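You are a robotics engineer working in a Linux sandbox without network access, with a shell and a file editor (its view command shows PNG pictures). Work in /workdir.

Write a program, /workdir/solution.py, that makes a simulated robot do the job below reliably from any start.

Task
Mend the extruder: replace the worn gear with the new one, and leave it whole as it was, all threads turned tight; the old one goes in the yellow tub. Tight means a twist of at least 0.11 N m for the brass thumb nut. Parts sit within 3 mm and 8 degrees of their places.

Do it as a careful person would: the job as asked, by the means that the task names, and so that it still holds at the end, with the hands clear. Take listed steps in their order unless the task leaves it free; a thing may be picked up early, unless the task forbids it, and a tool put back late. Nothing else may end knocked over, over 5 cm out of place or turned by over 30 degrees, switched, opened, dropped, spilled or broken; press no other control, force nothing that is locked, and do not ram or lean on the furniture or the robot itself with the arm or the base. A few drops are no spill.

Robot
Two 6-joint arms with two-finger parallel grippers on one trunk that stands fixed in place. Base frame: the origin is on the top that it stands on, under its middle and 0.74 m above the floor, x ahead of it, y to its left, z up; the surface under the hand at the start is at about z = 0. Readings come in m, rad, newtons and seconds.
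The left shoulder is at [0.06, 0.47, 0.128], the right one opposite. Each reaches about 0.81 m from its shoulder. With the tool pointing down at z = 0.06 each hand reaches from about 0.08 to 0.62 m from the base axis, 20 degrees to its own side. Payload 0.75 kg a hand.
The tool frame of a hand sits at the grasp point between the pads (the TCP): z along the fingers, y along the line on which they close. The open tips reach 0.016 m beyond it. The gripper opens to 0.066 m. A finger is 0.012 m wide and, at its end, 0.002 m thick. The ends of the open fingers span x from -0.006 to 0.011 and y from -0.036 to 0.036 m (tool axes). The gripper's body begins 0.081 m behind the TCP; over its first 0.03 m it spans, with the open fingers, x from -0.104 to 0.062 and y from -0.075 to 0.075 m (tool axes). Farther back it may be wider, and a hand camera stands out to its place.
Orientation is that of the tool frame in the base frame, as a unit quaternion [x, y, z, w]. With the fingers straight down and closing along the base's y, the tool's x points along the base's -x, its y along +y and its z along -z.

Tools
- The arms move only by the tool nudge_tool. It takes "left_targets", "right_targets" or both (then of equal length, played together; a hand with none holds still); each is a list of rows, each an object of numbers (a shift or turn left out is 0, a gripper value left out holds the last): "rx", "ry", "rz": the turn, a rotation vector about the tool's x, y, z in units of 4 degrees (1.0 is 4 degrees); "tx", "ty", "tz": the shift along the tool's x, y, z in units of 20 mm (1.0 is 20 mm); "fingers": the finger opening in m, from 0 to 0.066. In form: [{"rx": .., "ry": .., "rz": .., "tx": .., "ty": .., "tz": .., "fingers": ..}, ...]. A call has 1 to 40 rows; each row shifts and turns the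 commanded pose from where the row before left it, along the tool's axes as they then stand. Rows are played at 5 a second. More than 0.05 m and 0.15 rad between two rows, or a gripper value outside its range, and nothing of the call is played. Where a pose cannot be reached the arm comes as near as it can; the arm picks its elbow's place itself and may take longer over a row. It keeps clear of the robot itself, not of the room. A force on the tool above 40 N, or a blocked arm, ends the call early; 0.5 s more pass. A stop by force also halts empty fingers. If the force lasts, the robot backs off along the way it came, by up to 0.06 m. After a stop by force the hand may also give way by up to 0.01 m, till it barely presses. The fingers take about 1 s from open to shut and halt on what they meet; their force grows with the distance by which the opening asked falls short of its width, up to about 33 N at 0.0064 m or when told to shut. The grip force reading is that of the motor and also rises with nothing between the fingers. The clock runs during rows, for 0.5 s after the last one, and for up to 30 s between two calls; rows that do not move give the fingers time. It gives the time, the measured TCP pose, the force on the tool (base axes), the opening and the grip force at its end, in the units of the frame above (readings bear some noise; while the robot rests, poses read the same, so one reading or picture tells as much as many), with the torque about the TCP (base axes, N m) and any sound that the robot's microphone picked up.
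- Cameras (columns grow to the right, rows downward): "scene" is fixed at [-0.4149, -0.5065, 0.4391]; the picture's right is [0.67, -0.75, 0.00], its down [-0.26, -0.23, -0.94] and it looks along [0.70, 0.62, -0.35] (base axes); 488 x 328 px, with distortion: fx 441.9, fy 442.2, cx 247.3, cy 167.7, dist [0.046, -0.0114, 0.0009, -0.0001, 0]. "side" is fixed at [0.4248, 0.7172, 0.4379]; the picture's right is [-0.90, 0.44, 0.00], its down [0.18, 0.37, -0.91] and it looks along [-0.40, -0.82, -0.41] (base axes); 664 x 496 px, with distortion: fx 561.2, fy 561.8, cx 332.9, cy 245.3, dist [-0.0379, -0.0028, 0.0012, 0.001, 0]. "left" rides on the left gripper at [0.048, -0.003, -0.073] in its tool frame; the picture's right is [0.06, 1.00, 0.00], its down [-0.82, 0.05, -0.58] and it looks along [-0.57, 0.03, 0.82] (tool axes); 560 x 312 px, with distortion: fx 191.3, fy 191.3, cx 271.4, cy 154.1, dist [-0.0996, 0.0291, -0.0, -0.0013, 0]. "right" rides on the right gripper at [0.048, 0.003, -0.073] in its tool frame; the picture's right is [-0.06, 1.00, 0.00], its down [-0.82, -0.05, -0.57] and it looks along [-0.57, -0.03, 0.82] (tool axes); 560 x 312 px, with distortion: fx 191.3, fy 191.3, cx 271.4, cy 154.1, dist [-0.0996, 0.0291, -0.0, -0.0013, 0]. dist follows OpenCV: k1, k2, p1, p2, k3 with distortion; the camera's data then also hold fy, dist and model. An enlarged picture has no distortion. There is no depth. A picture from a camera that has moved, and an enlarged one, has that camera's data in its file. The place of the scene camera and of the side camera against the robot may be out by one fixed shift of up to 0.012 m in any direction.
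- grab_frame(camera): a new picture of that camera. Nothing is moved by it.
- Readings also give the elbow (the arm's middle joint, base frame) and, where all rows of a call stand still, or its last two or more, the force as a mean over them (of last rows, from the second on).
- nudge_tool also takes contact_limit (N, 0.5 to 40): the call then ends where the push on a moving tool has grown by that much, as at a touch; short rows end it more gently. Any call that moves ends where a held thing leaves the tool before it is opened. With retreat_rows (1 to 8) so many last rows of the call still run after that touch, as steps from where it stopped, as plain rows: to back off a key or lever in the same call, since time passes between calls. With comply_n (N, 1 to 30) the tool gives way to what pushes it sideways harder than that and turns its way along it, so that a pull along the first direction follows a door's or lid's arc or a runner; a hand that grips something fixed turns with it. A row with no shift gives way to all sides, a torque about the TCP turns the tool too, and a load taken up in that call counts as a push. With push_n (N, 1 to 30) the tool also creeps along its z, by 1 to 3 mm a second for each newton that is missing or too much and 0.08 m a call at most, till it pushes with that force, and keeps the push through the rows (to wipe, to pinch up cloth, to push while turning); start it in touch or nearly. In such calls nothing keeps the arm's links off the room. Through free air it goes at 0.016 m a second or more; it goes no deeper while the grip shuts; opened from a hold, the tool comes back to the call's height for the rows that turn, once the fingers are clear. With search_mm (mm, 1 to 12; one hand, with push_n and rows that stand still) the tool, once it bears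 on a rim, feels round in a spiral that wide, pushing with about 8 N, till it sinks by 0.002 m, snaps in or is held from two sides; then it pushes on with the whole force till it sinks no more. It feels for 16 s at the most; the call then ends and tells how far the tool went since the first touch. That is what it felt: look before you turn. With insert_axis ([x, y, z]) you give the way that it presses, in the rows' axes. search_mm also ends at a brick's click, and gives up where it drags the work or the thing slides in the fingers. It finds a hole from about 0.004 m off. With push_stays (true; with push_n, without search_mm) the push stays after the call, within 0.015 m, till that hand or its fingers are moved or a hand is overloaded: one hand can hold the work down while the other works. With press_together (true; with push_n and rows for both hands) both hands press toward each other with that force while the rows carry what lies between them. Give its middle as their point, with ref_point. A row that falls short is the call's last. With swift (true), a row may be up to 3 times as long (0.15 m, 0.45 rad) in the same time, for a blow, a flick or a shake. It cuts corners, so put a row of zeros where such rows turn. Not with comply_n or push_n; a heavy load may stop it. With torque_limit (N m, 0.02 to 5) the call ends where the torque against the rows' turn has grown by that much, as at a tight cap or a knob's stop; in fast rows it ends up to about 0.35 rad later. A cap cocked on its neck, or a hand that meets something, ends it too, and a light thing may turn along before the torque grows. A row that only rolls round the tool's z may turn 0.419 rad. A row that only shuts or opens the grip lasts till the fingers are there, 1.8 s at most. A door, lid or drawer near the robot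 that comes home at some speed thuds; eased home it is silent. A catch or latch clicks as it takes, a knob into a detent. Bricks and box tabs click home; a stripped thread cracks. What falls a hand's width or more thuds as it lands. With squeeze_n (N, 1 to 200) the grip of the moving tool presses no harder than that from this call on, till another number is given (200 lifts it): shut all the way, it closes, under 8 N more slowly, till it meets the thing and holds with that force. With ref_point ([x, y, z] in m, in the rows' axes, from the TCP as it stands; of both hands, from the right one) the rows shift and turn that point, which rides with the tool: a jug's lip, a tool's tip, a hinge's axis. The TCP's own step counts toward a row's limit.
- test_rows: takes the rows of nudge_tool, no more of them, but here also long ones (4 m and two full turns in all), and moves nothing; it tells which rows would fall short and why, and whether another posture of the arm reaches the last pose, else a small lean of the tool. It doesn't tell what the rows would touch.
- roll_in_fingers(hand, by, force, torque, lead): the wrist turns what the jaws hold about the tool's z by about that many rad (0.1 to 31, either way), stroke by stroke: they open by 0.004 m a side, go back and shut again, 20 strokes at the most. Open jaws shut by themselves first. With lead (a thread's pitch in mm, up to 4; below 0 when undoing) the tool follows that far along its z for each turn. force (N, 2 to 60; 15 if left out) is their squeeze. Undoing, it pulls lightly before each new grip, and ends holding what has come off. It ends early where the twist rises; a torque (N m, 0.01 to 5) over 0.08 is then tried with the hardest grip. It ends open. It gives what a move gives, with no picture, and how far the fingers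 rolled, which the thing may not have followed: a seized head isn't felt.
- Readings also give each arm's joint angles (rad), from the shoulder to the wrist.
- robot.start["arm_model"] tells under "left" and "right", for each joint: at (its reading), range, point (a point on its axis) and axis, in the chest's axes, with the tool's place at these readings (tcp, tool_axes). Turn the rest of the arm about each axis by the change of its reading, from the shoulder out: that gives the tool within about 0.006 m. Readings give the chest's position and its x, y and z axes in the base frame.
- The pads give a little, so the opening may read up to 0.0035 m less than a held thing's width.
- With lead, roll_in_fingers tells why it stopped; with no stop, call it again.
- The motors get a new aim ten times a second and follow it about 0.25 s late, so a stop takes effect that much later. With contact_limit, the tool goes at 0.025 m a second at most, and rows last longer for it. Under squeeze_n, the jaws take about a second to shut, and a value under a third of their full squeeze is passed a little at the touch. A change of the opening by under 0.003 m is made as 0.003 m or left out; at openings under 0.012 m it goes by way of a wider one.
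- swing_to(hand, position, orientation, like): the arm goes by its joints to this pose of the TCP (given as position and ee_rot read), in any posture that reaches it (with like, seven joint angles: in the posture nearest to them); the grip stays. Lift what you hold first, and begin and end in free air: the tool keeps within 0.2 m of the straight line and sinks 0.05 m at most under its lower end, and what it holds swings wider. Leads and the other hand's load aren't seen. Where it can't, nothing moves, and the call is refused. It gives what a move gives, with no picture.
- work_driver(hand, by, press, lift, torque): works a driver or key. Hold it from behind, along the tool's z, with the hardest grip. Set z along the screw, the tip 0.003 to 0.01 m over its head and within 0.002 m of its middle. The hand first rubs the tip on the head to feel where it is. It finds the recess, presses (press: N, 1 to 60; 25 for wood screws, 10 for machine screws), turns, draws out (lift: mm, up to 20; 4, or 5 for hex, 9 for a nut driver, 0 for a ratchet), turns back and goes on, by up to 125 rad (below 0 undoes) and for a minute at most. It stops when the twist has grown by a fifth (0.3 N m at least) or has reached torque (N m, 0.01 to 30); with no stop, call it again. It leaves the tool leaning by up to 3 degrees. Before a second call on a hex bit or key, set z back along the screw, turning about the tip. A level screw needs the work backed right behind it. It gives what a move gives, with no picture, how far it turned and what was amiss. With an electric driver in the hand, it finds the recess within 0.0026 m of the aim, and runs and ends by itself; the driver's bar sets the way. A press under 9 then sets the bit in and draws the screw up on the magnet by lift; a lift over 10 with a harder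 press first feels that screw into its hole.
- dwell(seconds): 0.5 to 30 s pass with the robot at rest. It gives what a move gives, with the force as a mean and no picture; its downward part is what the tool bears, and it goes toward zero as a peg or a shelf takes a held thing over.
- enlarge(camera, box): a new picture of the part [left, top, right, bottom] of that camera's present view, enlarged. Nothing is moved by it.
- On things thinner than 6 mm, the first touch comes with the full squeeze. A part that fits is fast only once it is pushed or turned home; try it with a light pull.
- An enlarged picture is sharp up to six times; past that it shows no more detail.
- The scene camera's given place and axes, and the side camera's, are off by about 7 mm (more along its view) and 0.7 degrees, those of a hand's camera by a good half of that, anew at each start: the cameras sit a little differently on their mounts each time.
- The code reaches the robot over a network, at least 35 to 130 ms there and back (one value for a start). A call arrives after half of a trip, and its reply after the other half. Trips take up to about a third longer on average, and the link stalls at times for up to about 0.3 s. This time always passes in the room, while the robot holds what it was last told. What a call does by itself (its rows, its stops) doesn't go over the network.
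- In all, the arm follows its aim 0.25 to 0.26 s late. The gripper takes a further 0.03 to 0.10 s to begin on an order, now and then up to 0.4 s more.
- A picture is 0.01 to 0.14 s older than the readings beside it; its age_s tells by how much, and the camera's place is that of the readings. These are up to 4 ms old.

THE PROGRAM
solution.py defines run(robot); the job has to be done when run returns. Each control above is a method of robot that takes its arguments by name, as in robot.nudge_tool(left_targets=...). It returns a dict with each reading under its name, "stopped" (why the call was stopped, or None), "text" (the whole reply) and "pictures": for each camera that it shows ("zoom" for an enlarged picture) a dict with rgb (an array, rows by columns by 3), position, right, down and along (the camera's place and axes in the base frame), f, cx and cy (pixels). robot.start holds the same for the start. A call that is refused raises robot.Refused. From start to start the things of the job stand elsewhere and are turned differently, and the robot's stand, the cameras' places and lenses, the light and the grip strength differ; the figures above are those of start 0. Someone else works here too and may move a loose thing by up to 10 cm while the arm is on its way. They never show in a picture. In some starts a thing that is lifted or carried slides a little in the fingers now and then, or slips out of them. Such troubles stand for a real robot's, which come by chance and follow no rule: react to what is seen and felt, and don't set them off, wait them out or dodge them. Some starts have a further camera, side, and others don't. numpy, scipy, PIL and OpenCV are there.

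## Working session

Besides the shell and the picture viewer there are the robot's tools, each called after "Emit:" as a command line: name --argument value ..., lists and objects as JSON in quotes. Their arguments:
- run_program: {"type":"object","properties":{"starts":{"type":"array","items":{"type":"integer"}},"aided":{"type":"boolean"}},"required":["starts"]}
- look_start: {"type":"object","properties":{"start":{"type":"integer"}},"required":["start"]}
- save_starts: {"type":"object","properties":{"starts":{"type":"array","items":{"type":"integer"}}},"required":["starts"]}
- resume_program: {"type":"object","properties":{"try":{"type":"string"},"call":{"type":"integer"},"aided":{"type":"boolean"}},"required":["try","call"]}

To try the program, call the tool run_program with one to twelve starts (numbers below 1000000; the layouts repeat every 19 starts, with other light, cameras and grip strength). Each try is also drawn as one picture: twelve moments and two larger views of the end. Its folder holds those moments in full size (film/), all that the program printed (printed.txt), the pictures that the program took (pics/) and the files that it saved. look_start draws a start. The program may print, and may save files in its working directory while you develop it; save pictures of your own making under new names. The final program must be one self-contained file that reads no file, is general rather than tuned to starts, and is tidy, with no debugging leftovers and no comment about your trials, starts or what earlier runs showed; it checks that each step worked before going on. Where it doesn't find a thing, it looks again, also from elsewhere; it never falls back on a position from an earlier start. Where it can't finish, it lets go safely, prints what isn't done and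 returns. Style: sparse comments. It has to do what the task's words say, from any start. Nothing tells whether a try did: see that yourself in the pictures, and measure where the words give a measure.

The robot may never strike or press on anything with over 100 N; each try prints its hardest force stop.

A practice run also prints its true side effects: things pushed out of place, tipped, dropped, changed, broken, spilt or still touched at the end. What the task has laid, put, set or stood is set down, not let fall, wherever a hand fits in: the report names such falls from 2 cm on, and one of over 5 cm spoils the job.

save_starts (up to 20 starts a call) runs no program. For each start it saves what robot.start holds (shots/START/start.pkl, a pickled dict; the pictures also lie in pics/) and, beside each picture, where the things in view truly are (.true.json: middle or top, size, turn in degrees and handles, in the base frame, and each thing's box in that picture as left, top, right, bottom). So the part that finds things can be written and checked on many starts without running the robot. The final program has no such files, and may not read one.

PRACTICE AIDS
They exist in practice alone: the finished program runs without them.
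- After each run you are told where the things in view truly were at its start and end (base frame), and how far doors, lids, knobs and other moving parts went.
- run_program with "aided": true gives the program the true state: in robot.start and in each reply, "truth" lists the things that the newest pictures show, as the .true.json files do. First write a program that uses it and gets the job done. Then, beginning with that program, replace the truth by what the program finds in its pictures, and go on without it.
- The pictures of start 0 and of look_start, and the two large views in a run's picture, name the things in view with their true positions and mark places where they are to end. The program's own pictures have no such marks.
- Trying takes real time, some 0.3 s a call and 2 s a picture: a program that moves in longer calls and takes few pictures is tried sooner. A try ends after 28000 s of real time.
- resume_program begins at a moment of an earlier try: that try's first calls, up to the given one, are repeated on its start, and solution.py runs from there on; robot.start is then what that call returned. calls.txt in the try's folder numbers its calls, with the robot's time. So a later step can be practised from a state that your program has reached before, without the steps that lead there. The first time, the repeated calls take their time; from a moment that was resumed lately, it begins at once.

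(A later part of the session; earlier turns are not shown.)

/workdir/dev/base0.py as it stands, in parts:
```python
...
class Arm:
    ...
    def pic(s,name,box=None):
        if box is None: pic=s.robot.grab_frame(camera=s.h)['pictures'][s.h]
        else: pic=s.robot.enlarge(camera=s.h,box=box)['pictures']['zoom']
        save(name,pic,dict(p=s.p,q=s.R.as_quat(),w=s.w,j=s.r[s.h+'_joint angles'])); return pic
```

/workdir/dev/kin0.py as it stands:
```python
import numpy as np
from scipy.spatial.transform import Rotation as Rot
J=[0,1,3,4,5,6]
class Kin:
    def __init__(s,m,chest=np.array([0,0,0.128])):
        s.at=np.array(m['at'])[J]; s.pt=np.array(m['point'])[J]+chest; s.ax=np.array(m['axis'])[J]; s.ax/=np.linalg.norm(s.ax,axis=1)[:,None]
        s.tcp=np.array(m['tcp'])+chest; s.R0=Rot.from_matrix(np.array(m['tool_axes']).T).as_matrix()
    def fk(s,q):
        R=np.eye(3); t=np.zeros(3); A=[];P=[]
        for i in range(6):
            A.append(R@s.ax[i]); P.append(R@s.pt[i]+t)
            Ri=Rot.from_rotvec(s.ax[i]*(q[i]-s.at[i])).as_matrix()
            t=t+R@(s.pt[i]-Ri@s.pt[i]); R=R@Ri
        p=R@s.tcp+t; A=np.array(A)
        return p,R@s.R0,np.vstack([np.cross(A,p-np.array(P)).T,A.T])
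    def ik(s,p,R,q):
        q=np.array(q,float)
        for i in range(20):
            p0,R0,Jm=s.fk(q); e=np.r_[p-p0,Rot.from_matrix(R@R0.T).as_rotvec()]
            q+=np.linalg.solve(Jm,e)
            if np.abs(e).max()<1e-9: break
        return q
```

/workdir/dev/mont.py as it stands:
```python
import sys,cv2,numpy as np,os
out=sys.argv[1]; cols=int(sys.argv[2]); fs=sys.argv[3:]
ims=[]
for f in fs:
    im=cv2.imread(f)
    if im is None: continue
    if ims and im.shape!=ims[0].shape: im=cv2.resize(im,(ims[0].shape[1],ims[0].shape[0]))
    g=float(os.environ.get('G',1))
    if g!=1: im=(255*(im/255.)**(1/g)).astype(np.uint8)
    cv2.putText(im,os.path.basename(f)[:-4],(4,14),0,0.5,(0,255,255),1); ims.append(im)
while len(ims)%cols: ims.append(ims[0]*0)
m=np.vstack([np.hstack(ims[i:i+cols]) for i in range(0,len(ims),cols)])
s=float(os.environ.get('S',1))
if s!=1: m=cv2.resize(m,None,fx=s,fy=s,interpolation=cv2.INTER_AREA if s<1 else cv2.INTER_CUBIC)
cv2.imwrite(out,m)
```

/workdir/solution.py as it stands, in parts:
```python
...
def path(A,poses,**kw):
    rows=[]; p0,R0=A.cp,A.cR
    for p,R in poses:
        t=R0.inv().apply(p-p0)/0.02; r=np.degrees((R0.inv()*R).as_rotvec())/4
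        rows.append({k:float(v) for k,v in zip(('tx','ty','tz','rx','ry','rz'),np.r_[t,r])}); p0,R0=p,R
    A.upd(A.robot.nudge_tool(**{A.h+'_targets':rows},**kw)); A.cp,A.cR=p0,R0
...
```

```bash
cd /workdir; cat > dev/an3.py <<'EOF'
import pickle,sys,cv2; sys.path.insert(0,'dev')
from kin0 import *
np.set_printoptions(precision=1,suppress=True,linewidth=220,formatter={'float':lambda v:'%6.2f'%v})
for si,s in enumerate((4,9)):
    log,am,h=pickle.load(open(f'runs/008_start{s}/log.pkl','rb'))
    k=Kin(am[h]); D={}
    for tag,cp,cq,r in log:
        qj=np.array(r[h+'_joint angles'])[J]
        qm=k.ik(np.array(r[h+'_position']),Rot.from_quat(r[h+'_ee_rot']).as_matrix(),qj)
        qc=k.ik(cp,Rot.from_quat(cq).as_matrix(),qj)
        D.setdefault(tag,[]).append(np.r_[(qc-qj)*1e3,(np.array(r[h+'_position'])-cp)*1e3])
    for t,v in D.items():
        if len(v)>1: print(s,t,'mean',np.mean(v,0),'sd',np.std(v[1:],0))
EOF
python3 dev/an3.py
```

```text
4 same mean [  5.17  -4.90 -23.91  -3.94   5.10   5.55  -0.07  -4.86  -9.29] sd [  1.68   2.13   3.91   2.33   2.93   3.25   0.37   0.40   0.43]
4 diff mean [  4.35  -3.95 -26.29  -3.62   6.19   4.88  -0.68  -4.99  -9.70] sd [  0.96   2.31   3.15   1.89   3.01   2.01   0.33   0.41   0.39]
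4 slow mean [  4.34  -2.35 -28.96  -2.50   6.32   5.66  -0.52  -5.69  -9.66] sd [  0.91   2.05   2.91   1.70   2.60   1.49   0.24   0.20   0.63]
4 wig1 mean [ -2.26 -19.36 -14.75   3.46   3.26  -3.37  -1.15  -2.32 -13.18] sd [  0.67   3.04   1.32   0.91   3.08   1.74   0.34   0.46   1.32]
4 wig2 mean [ -0.84 -16.61 -14.59   1.76  -0.00  -2.44  -1.05  -2.88 -11.77] sd [  1.73   1.51   3.07   1.71   2.69   2.60   0.57   0.71   0.84]
9 same mean [  5.99  -7.68 -17.51  -3.59   2.77   8.20   0.63   4.21  -8.17] sd [  1.16   1.40   2.60   3.44   3.18   3.20   0.27   0.19   0.28]
9 diff mean [  5.30  -8.36 -16.51  -2.65   2.62   4.77   0.36   3.83  -8.55] sd [  2.18   2.24   3.27   2.63   3.45   3.25   0.36   0.31   0.19]
9 slow mean [  6.92 -10.14 -15.93  -3.27   3.49   7.05   1.11   3.80  -9.03] sd [  1.41   1.63   2.91   1.32   2.00   3.37   0.51   0.48   0.18]
9 wig1 mean [  2.44 -23.77  -8.23  -0.69   1.94   1.89   0.42   1.56 -12.61] sd [  1.63   1.19   1.98   0.91   1.89   1.60   0.65   0.57   0.87]
9 wig2 mean [  1.36 -23.39  -6.69  -0.63   2.17   1.58   0.30   1.17 -11.90] sd [  0.92   1.32   2.38   1.51   2.40   1.16   0.53   0.72   0.91]
```

```bash
cd /workdir; cat > dev/vis0.py <<'EOF'
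import numpy as np, cv2, pickle
from scipy.spatial.transform import Rotation as Rot
np.set_printoptions(precision=3,suppress=True,linewidth=200)
def pose(R=np.eye(3),p=(0,0,0)):
    T=np.eye(4); T[:3,:3]=R; T[:3,3]=p; return T
def rotz(a): return Rot.from_euler('z',a,degrees=True).as_matrix()
def inv(T): return pose(T[:3,:3].T,-T[:3,:3].T@T[:3,3])
def xf(T,P): return np.asarray(P)@T[:3,:3].T+T[:3,3]
def ex(v): return pose(Rot.from_rotvec(v[3:]).as_matrix(),v[:3])
def lg(T): return np.r_[T[:3,3],Rot.from_matrix(T[:3,:3]).as_rotvec()]
class View:
    def __init__(s,pic):
        s.pic=pic; s.rgb=pic['rgb']; s.f=pic['f']; s.c=np.array([pic['cx'],pic['cy']]); s.dist=pic.get('dist')
        s.T=pose(Rot.from_matrix(np.array([pic['right'],pic['down'],pic['along']]).T).as_matrix(),np.array(pic['position'])*1000)
        s.ch={}
    def proj(s,P):
        x=P[...,:2]/np.maximum(P[...,2:],1e-3)
        if s.dist is not None:
            k1,k2,p1,p2,_=s.dist; r2=np.minimum((x*x).sum(-1,keepdims=True),4); a,b=x[...,:1],x[...,1:]
            x=x*(1+k1*r2+k2*r2*r2)+np.concatenate([2*p1*a*b+p2*(r2+2*a*a),p1*(r2+2*b*b)+2*p2*a*b],-1)
        return x*s.f+s.c
    def chan(s,k):
        if k not in s.ch:
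            im=cv2.GaussianBlur(s.rgb.astype(np.float32),(0,0),0.7); r,g,b=cv2.split(im); t=r+g+b+30
            s.ch[k]={'green':lambda:(g-r)/100,'blue':lambda:(b-r)/t*6,'dark':lambda:-np.log(t),'light':lambda:np.log(t),
              'brass':lambda:(r-b)/t*2,'red':lambda:(r-g)/t*2}[k]()
        return s.ch[k]
def line(a,b,kind,step=2.):
    a,b=np.array(a,float),np.array(b,float); L=np.linalg.norm(b-a); n=max(2,int(L/step))
    return [(a+(b-a)*(i+.5)/n,(b-a)/L,kind) for i in range(n)]
def poly(pts,z,kind,step=2.):
    return sum((line((*pts[i-1],z),(*pts[i],z),kind,step) for i in range(len(pts))),[])
def rect(cx,cy,w,h,z,kind,step=2.,cut=0):
    o=[]
    for a,b in (((-w+cut,-h),(w-cut,-h)),((w,-h+cut),(w,h-cut)),((w-cut,h),(-w+cut,h)),((-w,h-cut),(-w,-h+cut))):
        o+=line((cx+a[0],cy+a[1],z),(cx+b[0],cy+b[1],z),kind,step)
    return o
def ring(cx,cy,r,z,kind,n=16):
    return [(np.array([cx+r*np.cos(a),cy+r*np.sin(a),z]),np.array([-np.sin(a),np.cos(a),0]),kind) for a in np.arange(n)*2*np.pi/n]
def flip(e): return [(p,-t,k) for p,t,k in e]
def pack(e): return np.array([x[0] for x in e]),np.array([x[1] for x in e]),np.array([x[2] for x in e])
def hidden(P,C,boxes):
    h=np.zeros(len(P),bool); d=C-P; d=np.where(np.abs(d)<1e-9,1e-9,d)
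    for lo,hi in boxes:
        a=(np.array(lo)-P)/d; b=(np.array(hi)-P)/d
        t0=np.minimum(a,b).max(1); t1=np.maximum(a,b).min(1); h|=(t1>np.maximum(t0,0.003))&(t0<1)
    return h
def measure(v,T,E,rng,boxes=()):
    P,D,K=E; Pc=xf(T,P); u=v.proj(Pc); t=v.proj(xf(T,P+D*0.1))-u; t/=np.linalg.norm(t,axis=1)[:,None]+1e-12
    n=np.c_[-t[:,1],t[:,0]]
    H,W=v.rgb.shape[:2]
    ok=(u[:,0]>3)&(u[:,0]<W-4)&(u[:,1]>3)&(u[:,1]<H-4)&(Pc[:,2]>5)&~hidden(P,inv(T)[:3,3],boxes)
    s=np.arange(-rng-1,rng+1.01,0.5); off=np.zeros(len(P)); w=np.zeros(len(P))
    for k in set(K[ok]):
        i=np.where(ok&(K==k))[0]; pr=0
        for a in (-1.5,0,1.5):
            m=(u[i,None]+a*t[i,None]+s[None,:,None]*n[i,None]).astype(np.float32)
            pr=pr+cv2.remap(v.chan(k),m[...,0],m[...,1],cv2.INTER_LINEAR,borderMode=cv2.BORDER_REPLICATE)/3
        g=pr[:,:-4]-pr[:,4:]; ss=s[2:-2]
        j=np.clip((g*np.exp(-.5*(ss/rng)**2)).argmax(1),1,len(ss)-2); r=np.arange(len(i))
        for _ in range(2): j=np.clip(j+(g[r,j+1]>g[r,j])-1*(g[r,j-1]>g[r,j]),1,len(ss)-2)
        a,b,c=g[r,j-1],g[r,j],g[r,j+1]
        off[i]=ss[j]+0.5*np.clip(0.5*(a-c)/np.minimum(a-2*b+c,-1e-6),-1,1); w[i]=np.clip(b/0.15,0,1)*(b>0.04)*(b>=a)*(b>=c)
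    return u,n,off,w,ok
def fit(v,T,E,rngs=(24,12,6,3,3),boxes=(),prior=(20,20,20,.2,.2,.2)):
    T0=T.copy()
    for rng in rngs:
        u,n,off,w,ok=measure(v,T,E,rng,boxes); tgt=u+n*off[:,None]
        for it in range(5):
            u=v.proj(xf(T,E[0])); r=((tgt-u)*n).sum(1)
            Jm=np.stack([((v.proj(xf(T@ex(np.eye(6)[i]*1e-4),E[0]))-u)*n).sum(1)/1e-4 for i in range(6)],1)
            sc=max(rng/3*0.75**it,0.6); ww=w/(1+(r/sc)**2)**2
            Pi=np.diag(1/np.array(prior)**2)*sc**2
            Hs=Jm.T@(Jm*ww[:,None])+Pi
            T=T@ex(np.linalg.solve(Hs,Jm.T@(ww*r)-Pi@lg(inv(T0)@T)))
    good=(w>0)&(np.abs(r)<1.5)
    return T,dict(r=r,w=w,ok=ok,good=good,tgt=tgt,u=u,n=n,frac=good.sum()/max(ok.sum(),1),rms=np.sqrt(np.mean(r[good]**2)) if good.any() else 9)
def draw(v,info,s=2):
    im=cv2.resize(v.rgb[...,::-1],None,fx=s,fy=s,interpolation=cv2.INTER_CUBIC); im=(255*(im/255.)**0.75).astype(np.uint8)
    for u,ok,g in zip(info['u'],info['ok'],info['good']):
        if ok: cv2.circle(im,tuple(((u+.5)*s*16-8).astype(int)),20,(255,255,0) if g else (0,0,255),-1,cv2.LINE_AA,4)
    return im
def ortho(v,T,z,half,res=0.1,c=(0,0)):
    x=np.arange(-half,half,res); X,Y=np.meshgrid(x+c[0],-x+c[1]); m=v.proj(xf(T,np.stack([X,Y,X*0+z],-1))).astype(np.float32)
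    im=cv2.remap(v.rgb[...,::-1],m[...,0],m[...,1],cv2.INTER_CUBIC); im=(255*(im/255.)**0.7).astype(np.uint8)
    st=5 if half>12 else 1
    for g in range(-100,101,st):
        for ax in (0,1):
            i=int(round((g-c[0]+half)/res)) if ax==0 else int(round((half-g+c[1])/res))
            if 0<=i<len(x):
                sl=(slice(None,None,4),i) if ax==0 else (i,slice(None,None,4)); im[sl]=(255,255,0)
                cv2.putText(im,str(g),(i+1,10) if ax==0 else (0,i-2),0,0.35,(0,255,255))
    return im
def load(f): return View(pickle.load(open(f,'rb')))
def grid(ims,cols):
    ims=list(ims)
    while len(ims)%cols: ims.append(ims[0]*0)
    return np.vstack([np.hstack(ims[i:i+cols]) for i in range(0,len(ims),cols)])
EOF
cat > dev/t1.py <<'EOF'
import sys; sys.path.insert(0,'dev')
from vis0 import *
def model(h=8,a=21,nr=9.7):
    e=rect(0,0,64.5,49.5,h,'blue',4,4)+rect(0,0,a,a,98,'green',1.5,4)
    for s in (1,-1): e+=ring(15.5*s,15.5*s,nr,111,'brass',30)
    return pack(e)
BOX=[((-21,-21,10),(21,21,97.8)),((6,6,102),(25,25,110.8)),((-25,-25,102),(-6,-6,110.8))]
def init(v,S):
    T=inv(v.T)@S
    g=v.chan('green')>0.2; n,l,st,ce=cv2.connectedComponentsWithStats(cv2.morphologyEx(g.astype(np.uint8),cv2.MORPH_CLOSE,np.ones((15,15))))
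    c=ce[1+st[1:,4].argmax()]; P=xf(T,[0,0,98]); d=np.r_[(c-v.c)/v.f,1]; d/=np.linalg.norm(d)
    R=Rot.align_vectors([d],[P/np.linalg.norm(P)])[0].as_matrix()
    return pose(R)@T
if __name__=='__main__':
    S=pose(rotz(-102),[214,-40,0]); ims=[]; out={}
    for i in range(1,9):
        v=load(f'runs/005_start4/rr{i}.pkl'); T=init(v,S)
        T,info=fit(v,T,model(),(30,20,12,6,3,3),BOX); out[i]=T
        D=S@inv(T); print(i,info['frac'],info['rms'],D[:3,3]-v.T[:3,3],np.degrees(lg(D@inv(v.T))[3:]))
        ims.append(draw(v,info,1.5))
    cv2.imwrite('pics/m.png',grid(ims[:6],2))
    pickle.dump(out,open('dev/t1.pkl','wb'))
EOF
python3 dev/t1.py
```

```text
1 0.7710843373493976 0.4130761748938729 [ 6.03  -1.63  -1.745] [ 1.844  3.137 -0.226]
2 0.735632183908046 0.5273138580889816 [ 3.165 -0.647  1.159] [ 2.381  1.886 -0.226]
3 0.759493670886076 0.5221954812132036 [0.628 5.711 1.187] [ 0.777  1.316 -0.154]
4 0.6807228915662651 0.44752396926462007 [-0.587  4.457 -1.424] [ 2.301  2.166 -0.209]
5 0.7435897435897436 0.451353165370487 [1.102 7.33  2.004] [0.003 1.443 0.053]
6 0.7950310559006211 0.43089032070658956 [ 6.071 -1.469 -1.679] [ 1.874  3.194 -0.288]
7 0.6923076923076923 0.3271923175736777 [-1.41  -4.453  2.594] [ 2.083  1.878 -0.186]
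8 0.6441717791411042 0.5755988210045874 [-3.775 -7.872  3.774] [4.335 2.345 0.175]
```

View /workdir/pics/m.png

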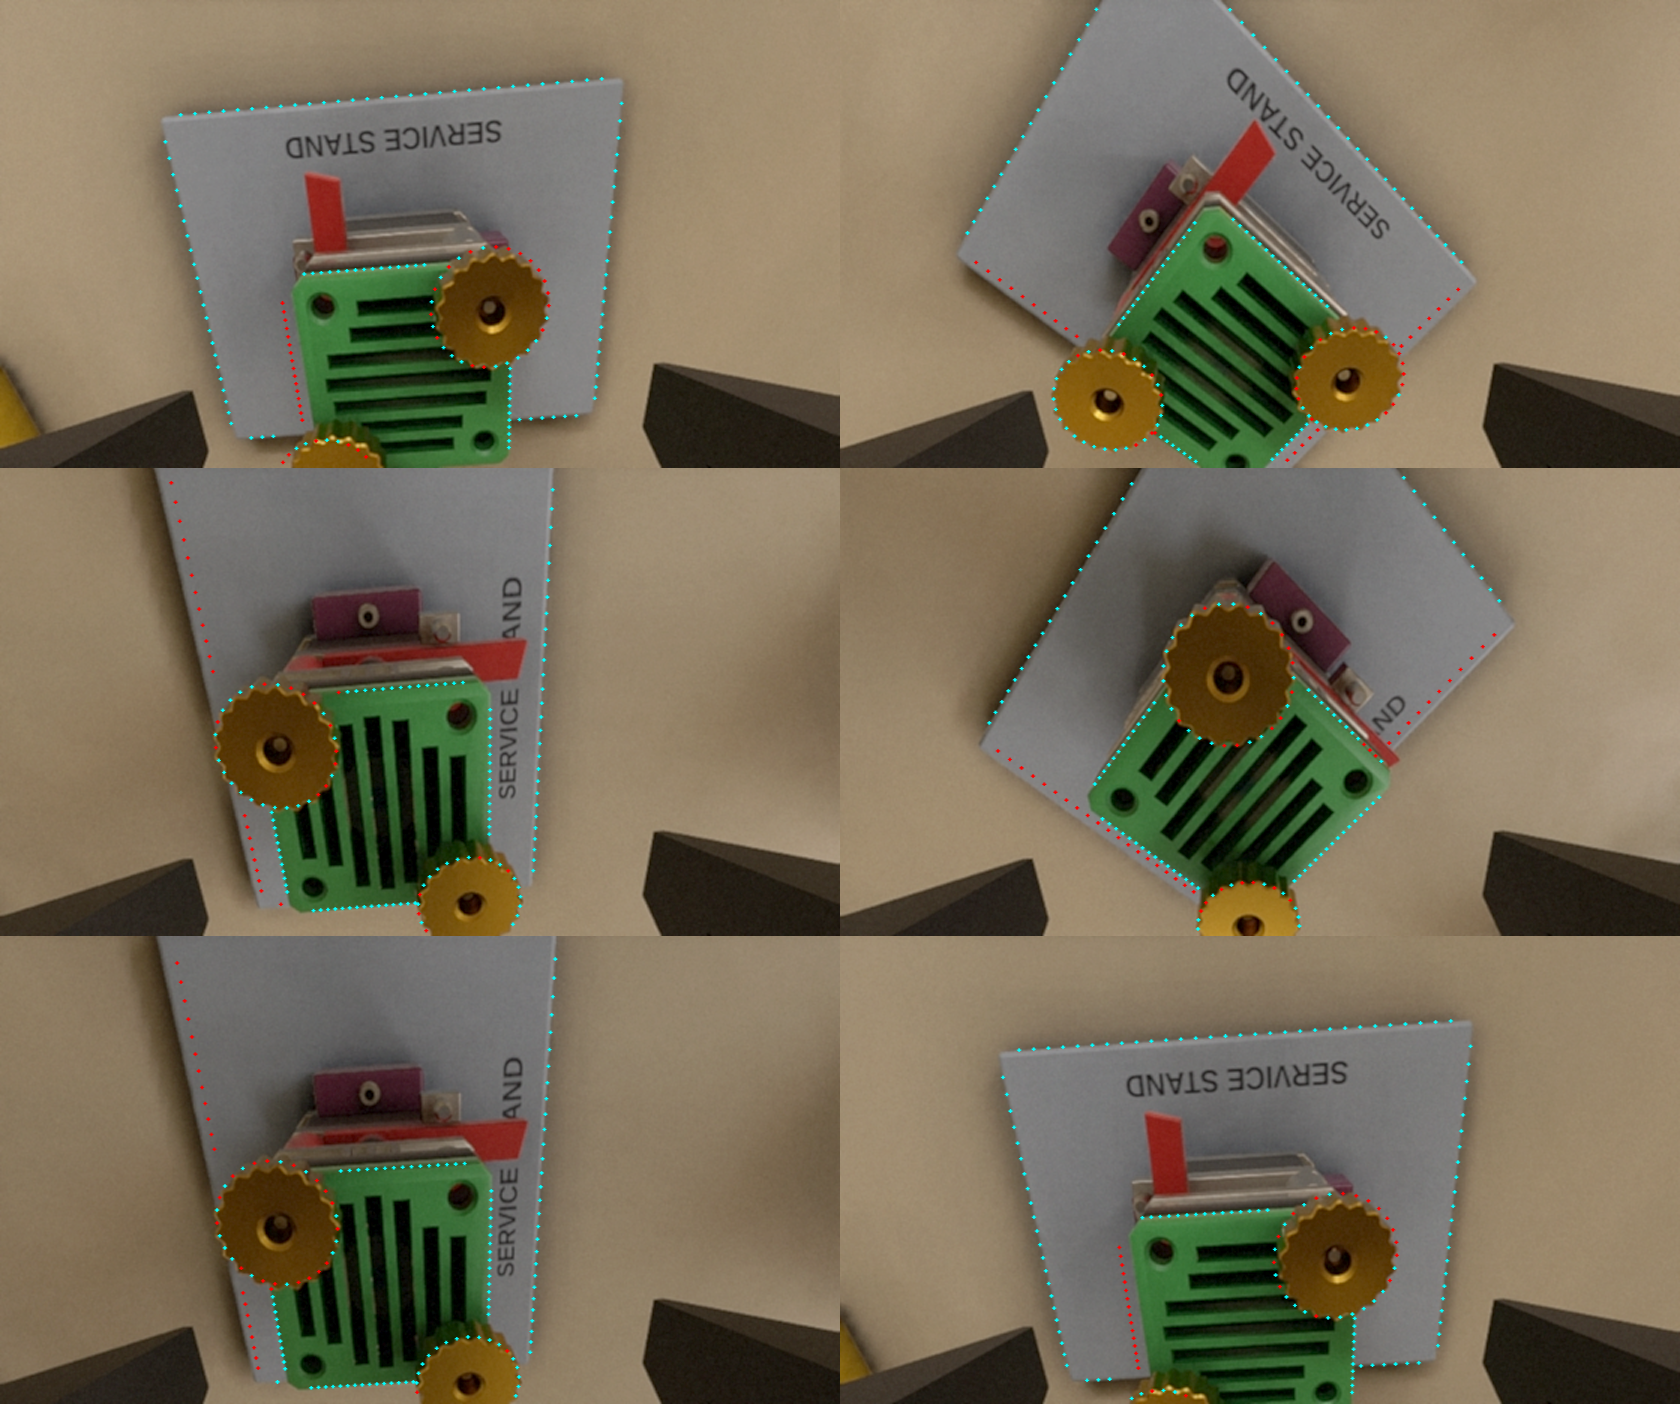

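```bash
cd /workdir; cat > dev/ba.py <<'EOF'
from vis0 import *
def bundle(views,Ts,model,par,free,boxes=(),rngs=(12,8,6,4,3,3),verbose=True,prior=None):
    """model(par)->packed edges with a fixed number of points"""
    par=dict(par); nv=len(views); nf=len(free)
    for rng in rngs:
        E=model(par); ms=[measure(v,T,E,rng,boxes) for v,T in zip(views,Ts)]
        tg=[m[0]+m[1]*m[2][:,None] for m in ms]
        for it in range(5):
            E=model(par); Es=[model({**par,k:par[k]+1e-3}) for k in free]
            H=np.eye(6*nv+nf)*1e-4; g=np.zeros(6*nv+nf); infos=[]
            sc=max(rng/1.5*0.8**it,0.6)
            for i,(v,T,m) in enumerate(zip(views,Ts,ms)):
                n,w=m[1],m[3]; u=v.proj(xf(T,E[0])); r=((tg[i]-u)*n).sum(1)
                Jm=np.stack([((v.proj(xf(T@ex(np.eye(6)[a]*1e-4),E[0]))-u)*n).sum(1)/1e-4 for a in range(6)]+[((v.proj(xf(T,e[0]))-u)*n).sum(1)/1e-3 for e in Es],1)
                ww=w/(1+(r/sc)**2)**2; ix=np.r_[6*i+np.arange(6),6*nv+np.arange(nf)].astype(int)
                H[np.ix_(ix,ix)]+=Jm.T@(Jm*ww[:,None]); g[ix]+=Jm.T@(ww*r)
                good=(w>0)&(np.abs(r)<1.5); infos.append(dict(r=r,w=w,ok=m[4],good=good,u=u,frac=good.sum()/max(m[4].sum(),1),rms=np.sqrt(np.mean(r[good]**2))))
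            if prior is not None:
                for i in range(nv): H[6*i+np.arange(6),6*i+np.arange(6)]+=1/np.array(prior)**2
            H[6*nv+np.arange(nf),6*nv+np.arange(nf)]+=0.3
            d=np.linalg.solve(H,g); Ts=[T@ex(d[6*i:6*i+6]) for i,T in enumerate(Ts)]
            for j,k in enumerate(free): par[k]+=d[6*nv+j]
    if verbose:
        sd=np.sqrt(np.diag(np.linalg.inv(H))[6*nv:])*0.4
        print({k:(round(float(par[k]),2),round(float(s),2)) for k,s in zip(free,sd)}); print('frac',np.array([i['frac'] for i in infos]).round(2),'rms',np.array([i['rms'] for i in infos]).round(2))
    return Ts,par,infos
def lin(a,b,kind,n):
    a,b=np.array(a,float),np.array(b,float); L=np.linalg.norm(b-a)
    return [(a+(b-a)*(i+.5)/n,(b-a)/L,kind) for i in range(n)]
def rec(x0,y0,x1,y1,z,kind,nx,ny,cut=0):
    return lin((x0+cut,y0,z),(x1-cut,y0,z),kind,nx)+lin((x1,y0+cut,z),(x1,y1-cut,z),kind,ny)+lin((x1-cut,y1,z),(x0+cut,y1,z),kind,nx)+lin((x0,y1-cut,z),(x0,y0+cut,z),kind,ny)
EOF
cat > dev/t2.py <<'EOF'
import sys; sys.path.insert(0,'dev')
from ba import *
from t1 import init,BOX
def model(p):
    e=rec(-p['sx'],-p['sy'],p['sx'],p['sy'],p['h'],'blue',30,24,4)+rec(-p['a'],-p['a'],p['a'],p['a'],98,'green',20,20,4)
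    for s in (1,-1): e+=ring(15.5*s,15.5*s,p['nr'],p['nz'],'brass',30)+flip(ring(15.5*s,-15.5*s,p['hr'],p['hz'],'green',16))
    return pack(e)
views=[];Ts=[]
for run,S,ids in (('005_start4',pose(rotz(-102),[214,-40,0]),['rr%d'%i for i in range(1,10)]),('005_start7',pose(rotz(-80),[206,9,0]),['rr%d'%i for i in range(1,9)]+['lr%d'%i for i in range(13,21)])):
    for i in ids:
        v=load(f'runs/{run}/{i}.pkl'); views.append(v); Ts.append(init(v,S))
par=dict(sx=64.5,sy=49.5,h=10,a=21,nr=9.7,nz=111,hr=2.3,hz=97.5)
Ts=[fit(v,T,model(par),(30,20,12),BOX)[0] for v,T in zip(views,Ts)]
Ts,par,infos=bundle(views,Ts,model,par,['sx','sy','h','a','nr','nz','hr','hz'],BOX,(16,12,12,8,6,4,3))
cv2.imwrite('pics/m.png',grid([draw(v,i,1.1) for v,i in list(zip(views,infos))[:9]],3))
pickle.dump(([v.pic for v in views],Ts),open('dev/t2.pkl','wb'))
EOF
python3 dev/t2.py
```

```text
{'sx': (65.78, 0.08), 'sy': (50.71, 0.06), 'h': (9.86, 0.23), 'a': (21.13, 0.01), 'nr': (9.8, 0.01), 'nz': (110.6, 0.04), 'hr': (2.24, 0.01), 'hz': (98.18, 0.03)}
frac [0.9  0.93 0.91 0.9  0.92 0.87 0.88 0.85 0.84 0.87 0.94 0.93 0.92 0.93 0.88 0.9  0.82 0.89 0.89 0.86 0.94 0.86 0.87 0.92 0.93] rms [0.51 0.46 0.47 0.38 0.44 0.42 0.31 0.53 0.48 0.39 0.49 0.49 0.39 0.48 0.41 0.48 0.46 0.39 0.38 0.45 0.47 0.47 0.38 0.6  0.51]
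```

View /workdir/pics/m.png

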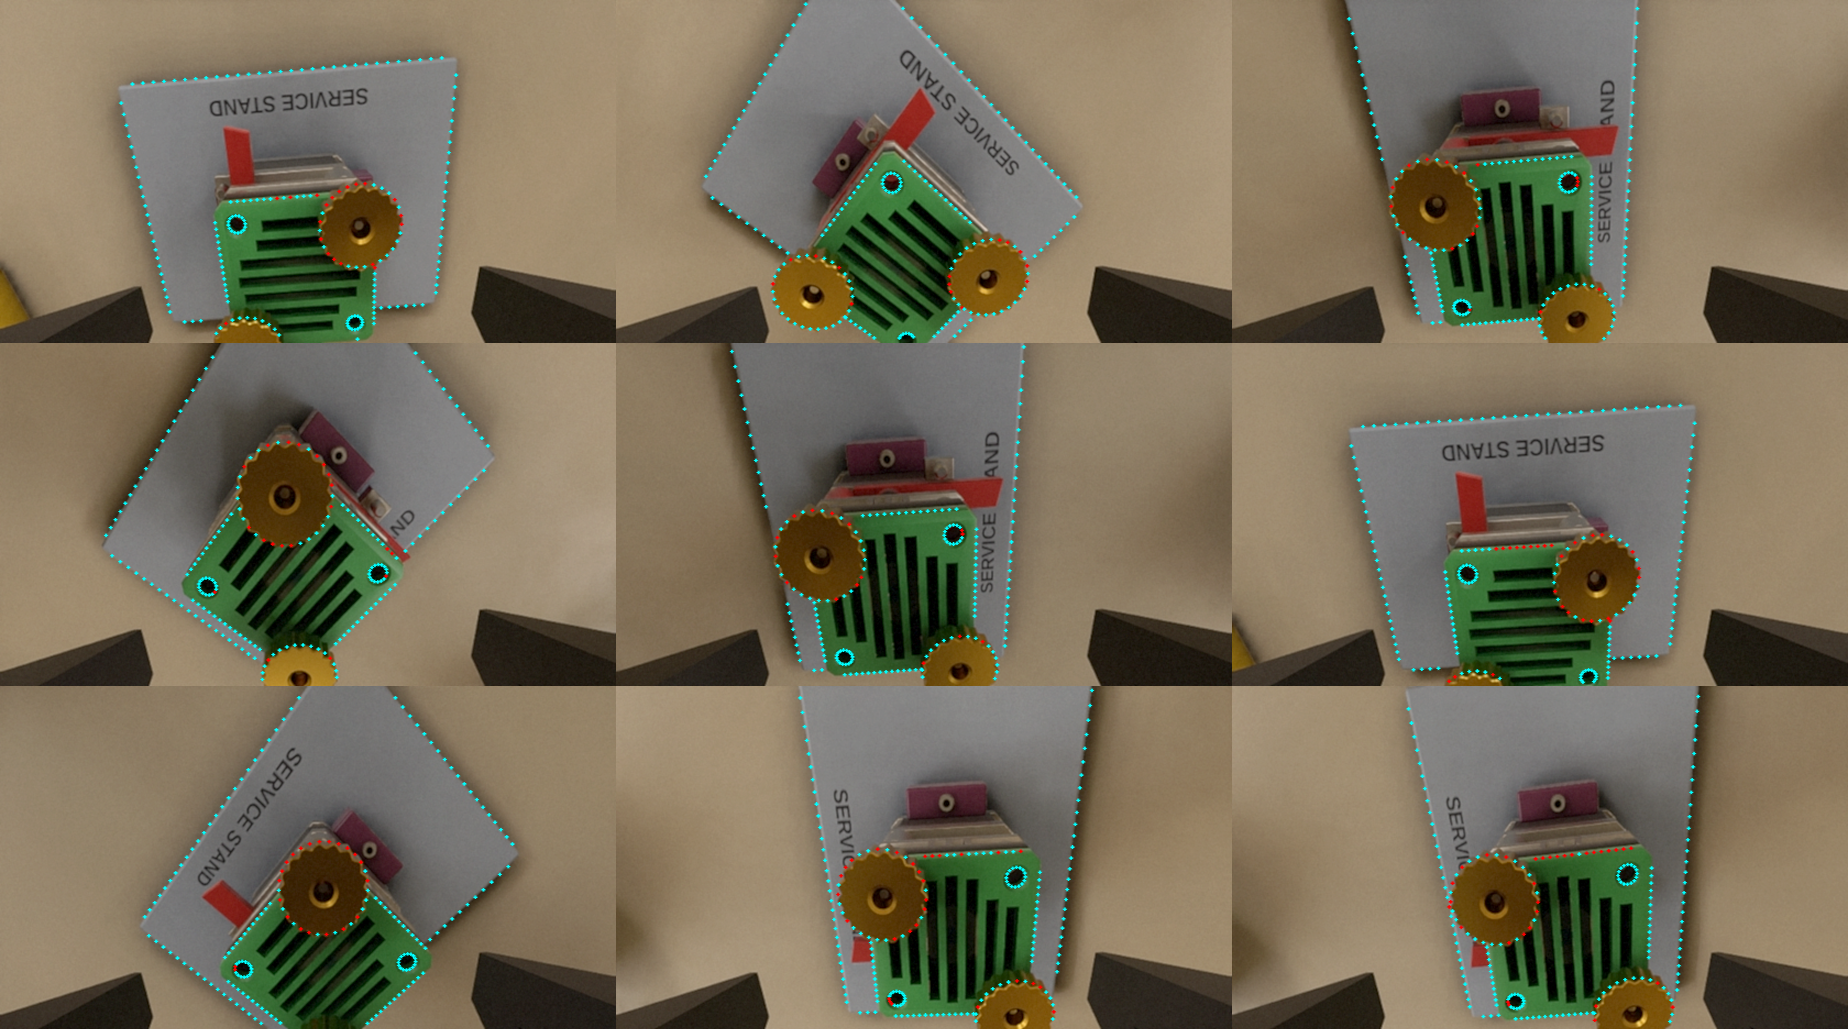

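```bash
cd /workdir; cat > dev/t3.py <<'EOF'
import sys; sys.path.insert(0,'dev')
from ba import *
pics,Ts=pickle.load(open('dev/t2.pkl','rb')); V=[View(p) for p in pics]
ims=[ortho(V[0],Ts[0],98,24,0.08),ortho(V[2],Ts[2],98,24,0.08),ortho(V[7],Ts[7],98,24,0.08),
 ortho(V[2],Ts[2],28,24,0.08,(28,0)),ortho(V[7],Ts[7],28,24,0.08,(-28,0)),ortho(V[0],Ts[0],10,36,0.12,(0,-35))]
cv2.imwrite('pics/m.png',grid([i[:600,:600] for i in ims],3))
EOF
python3 dev/t3.py
```

```text
(no output)
```

View /workdir/pics/m.png

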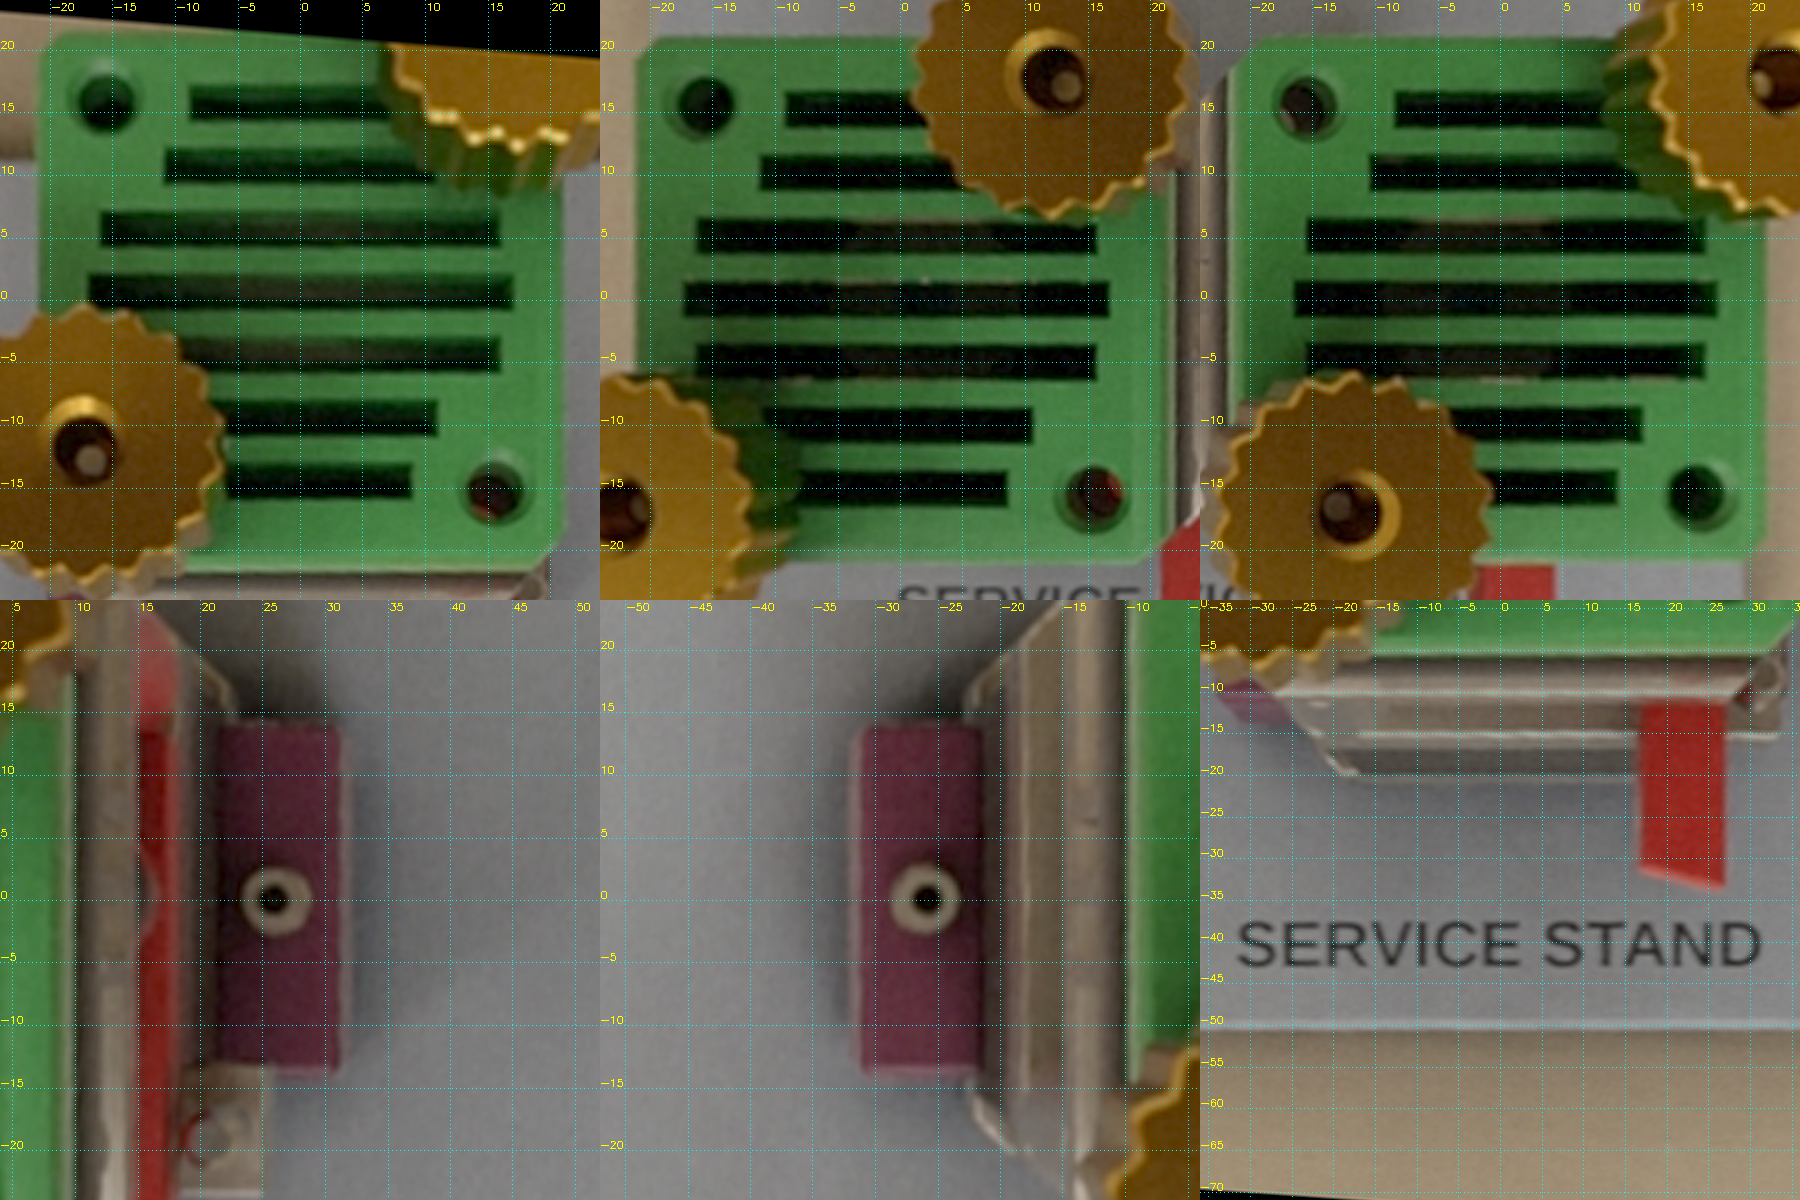

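```bash
cd /workdir; d=runs/005_start7; G=2.0 S=1.15 python3 dev/mont.py pics/m.png 3 $d/rf66_raw.png $d/rf66_w.png $d/rf66_t.png $d/rf42_raw.png $d/rf42_w.png $d/rf42_t.png $d/rf20_raw.png $d/rf20_w.png $d/rf20_t.png  $d/rf0_raw.png $d/rf0_w.png $d/rf0_t.png
```

```text
(no output)
```

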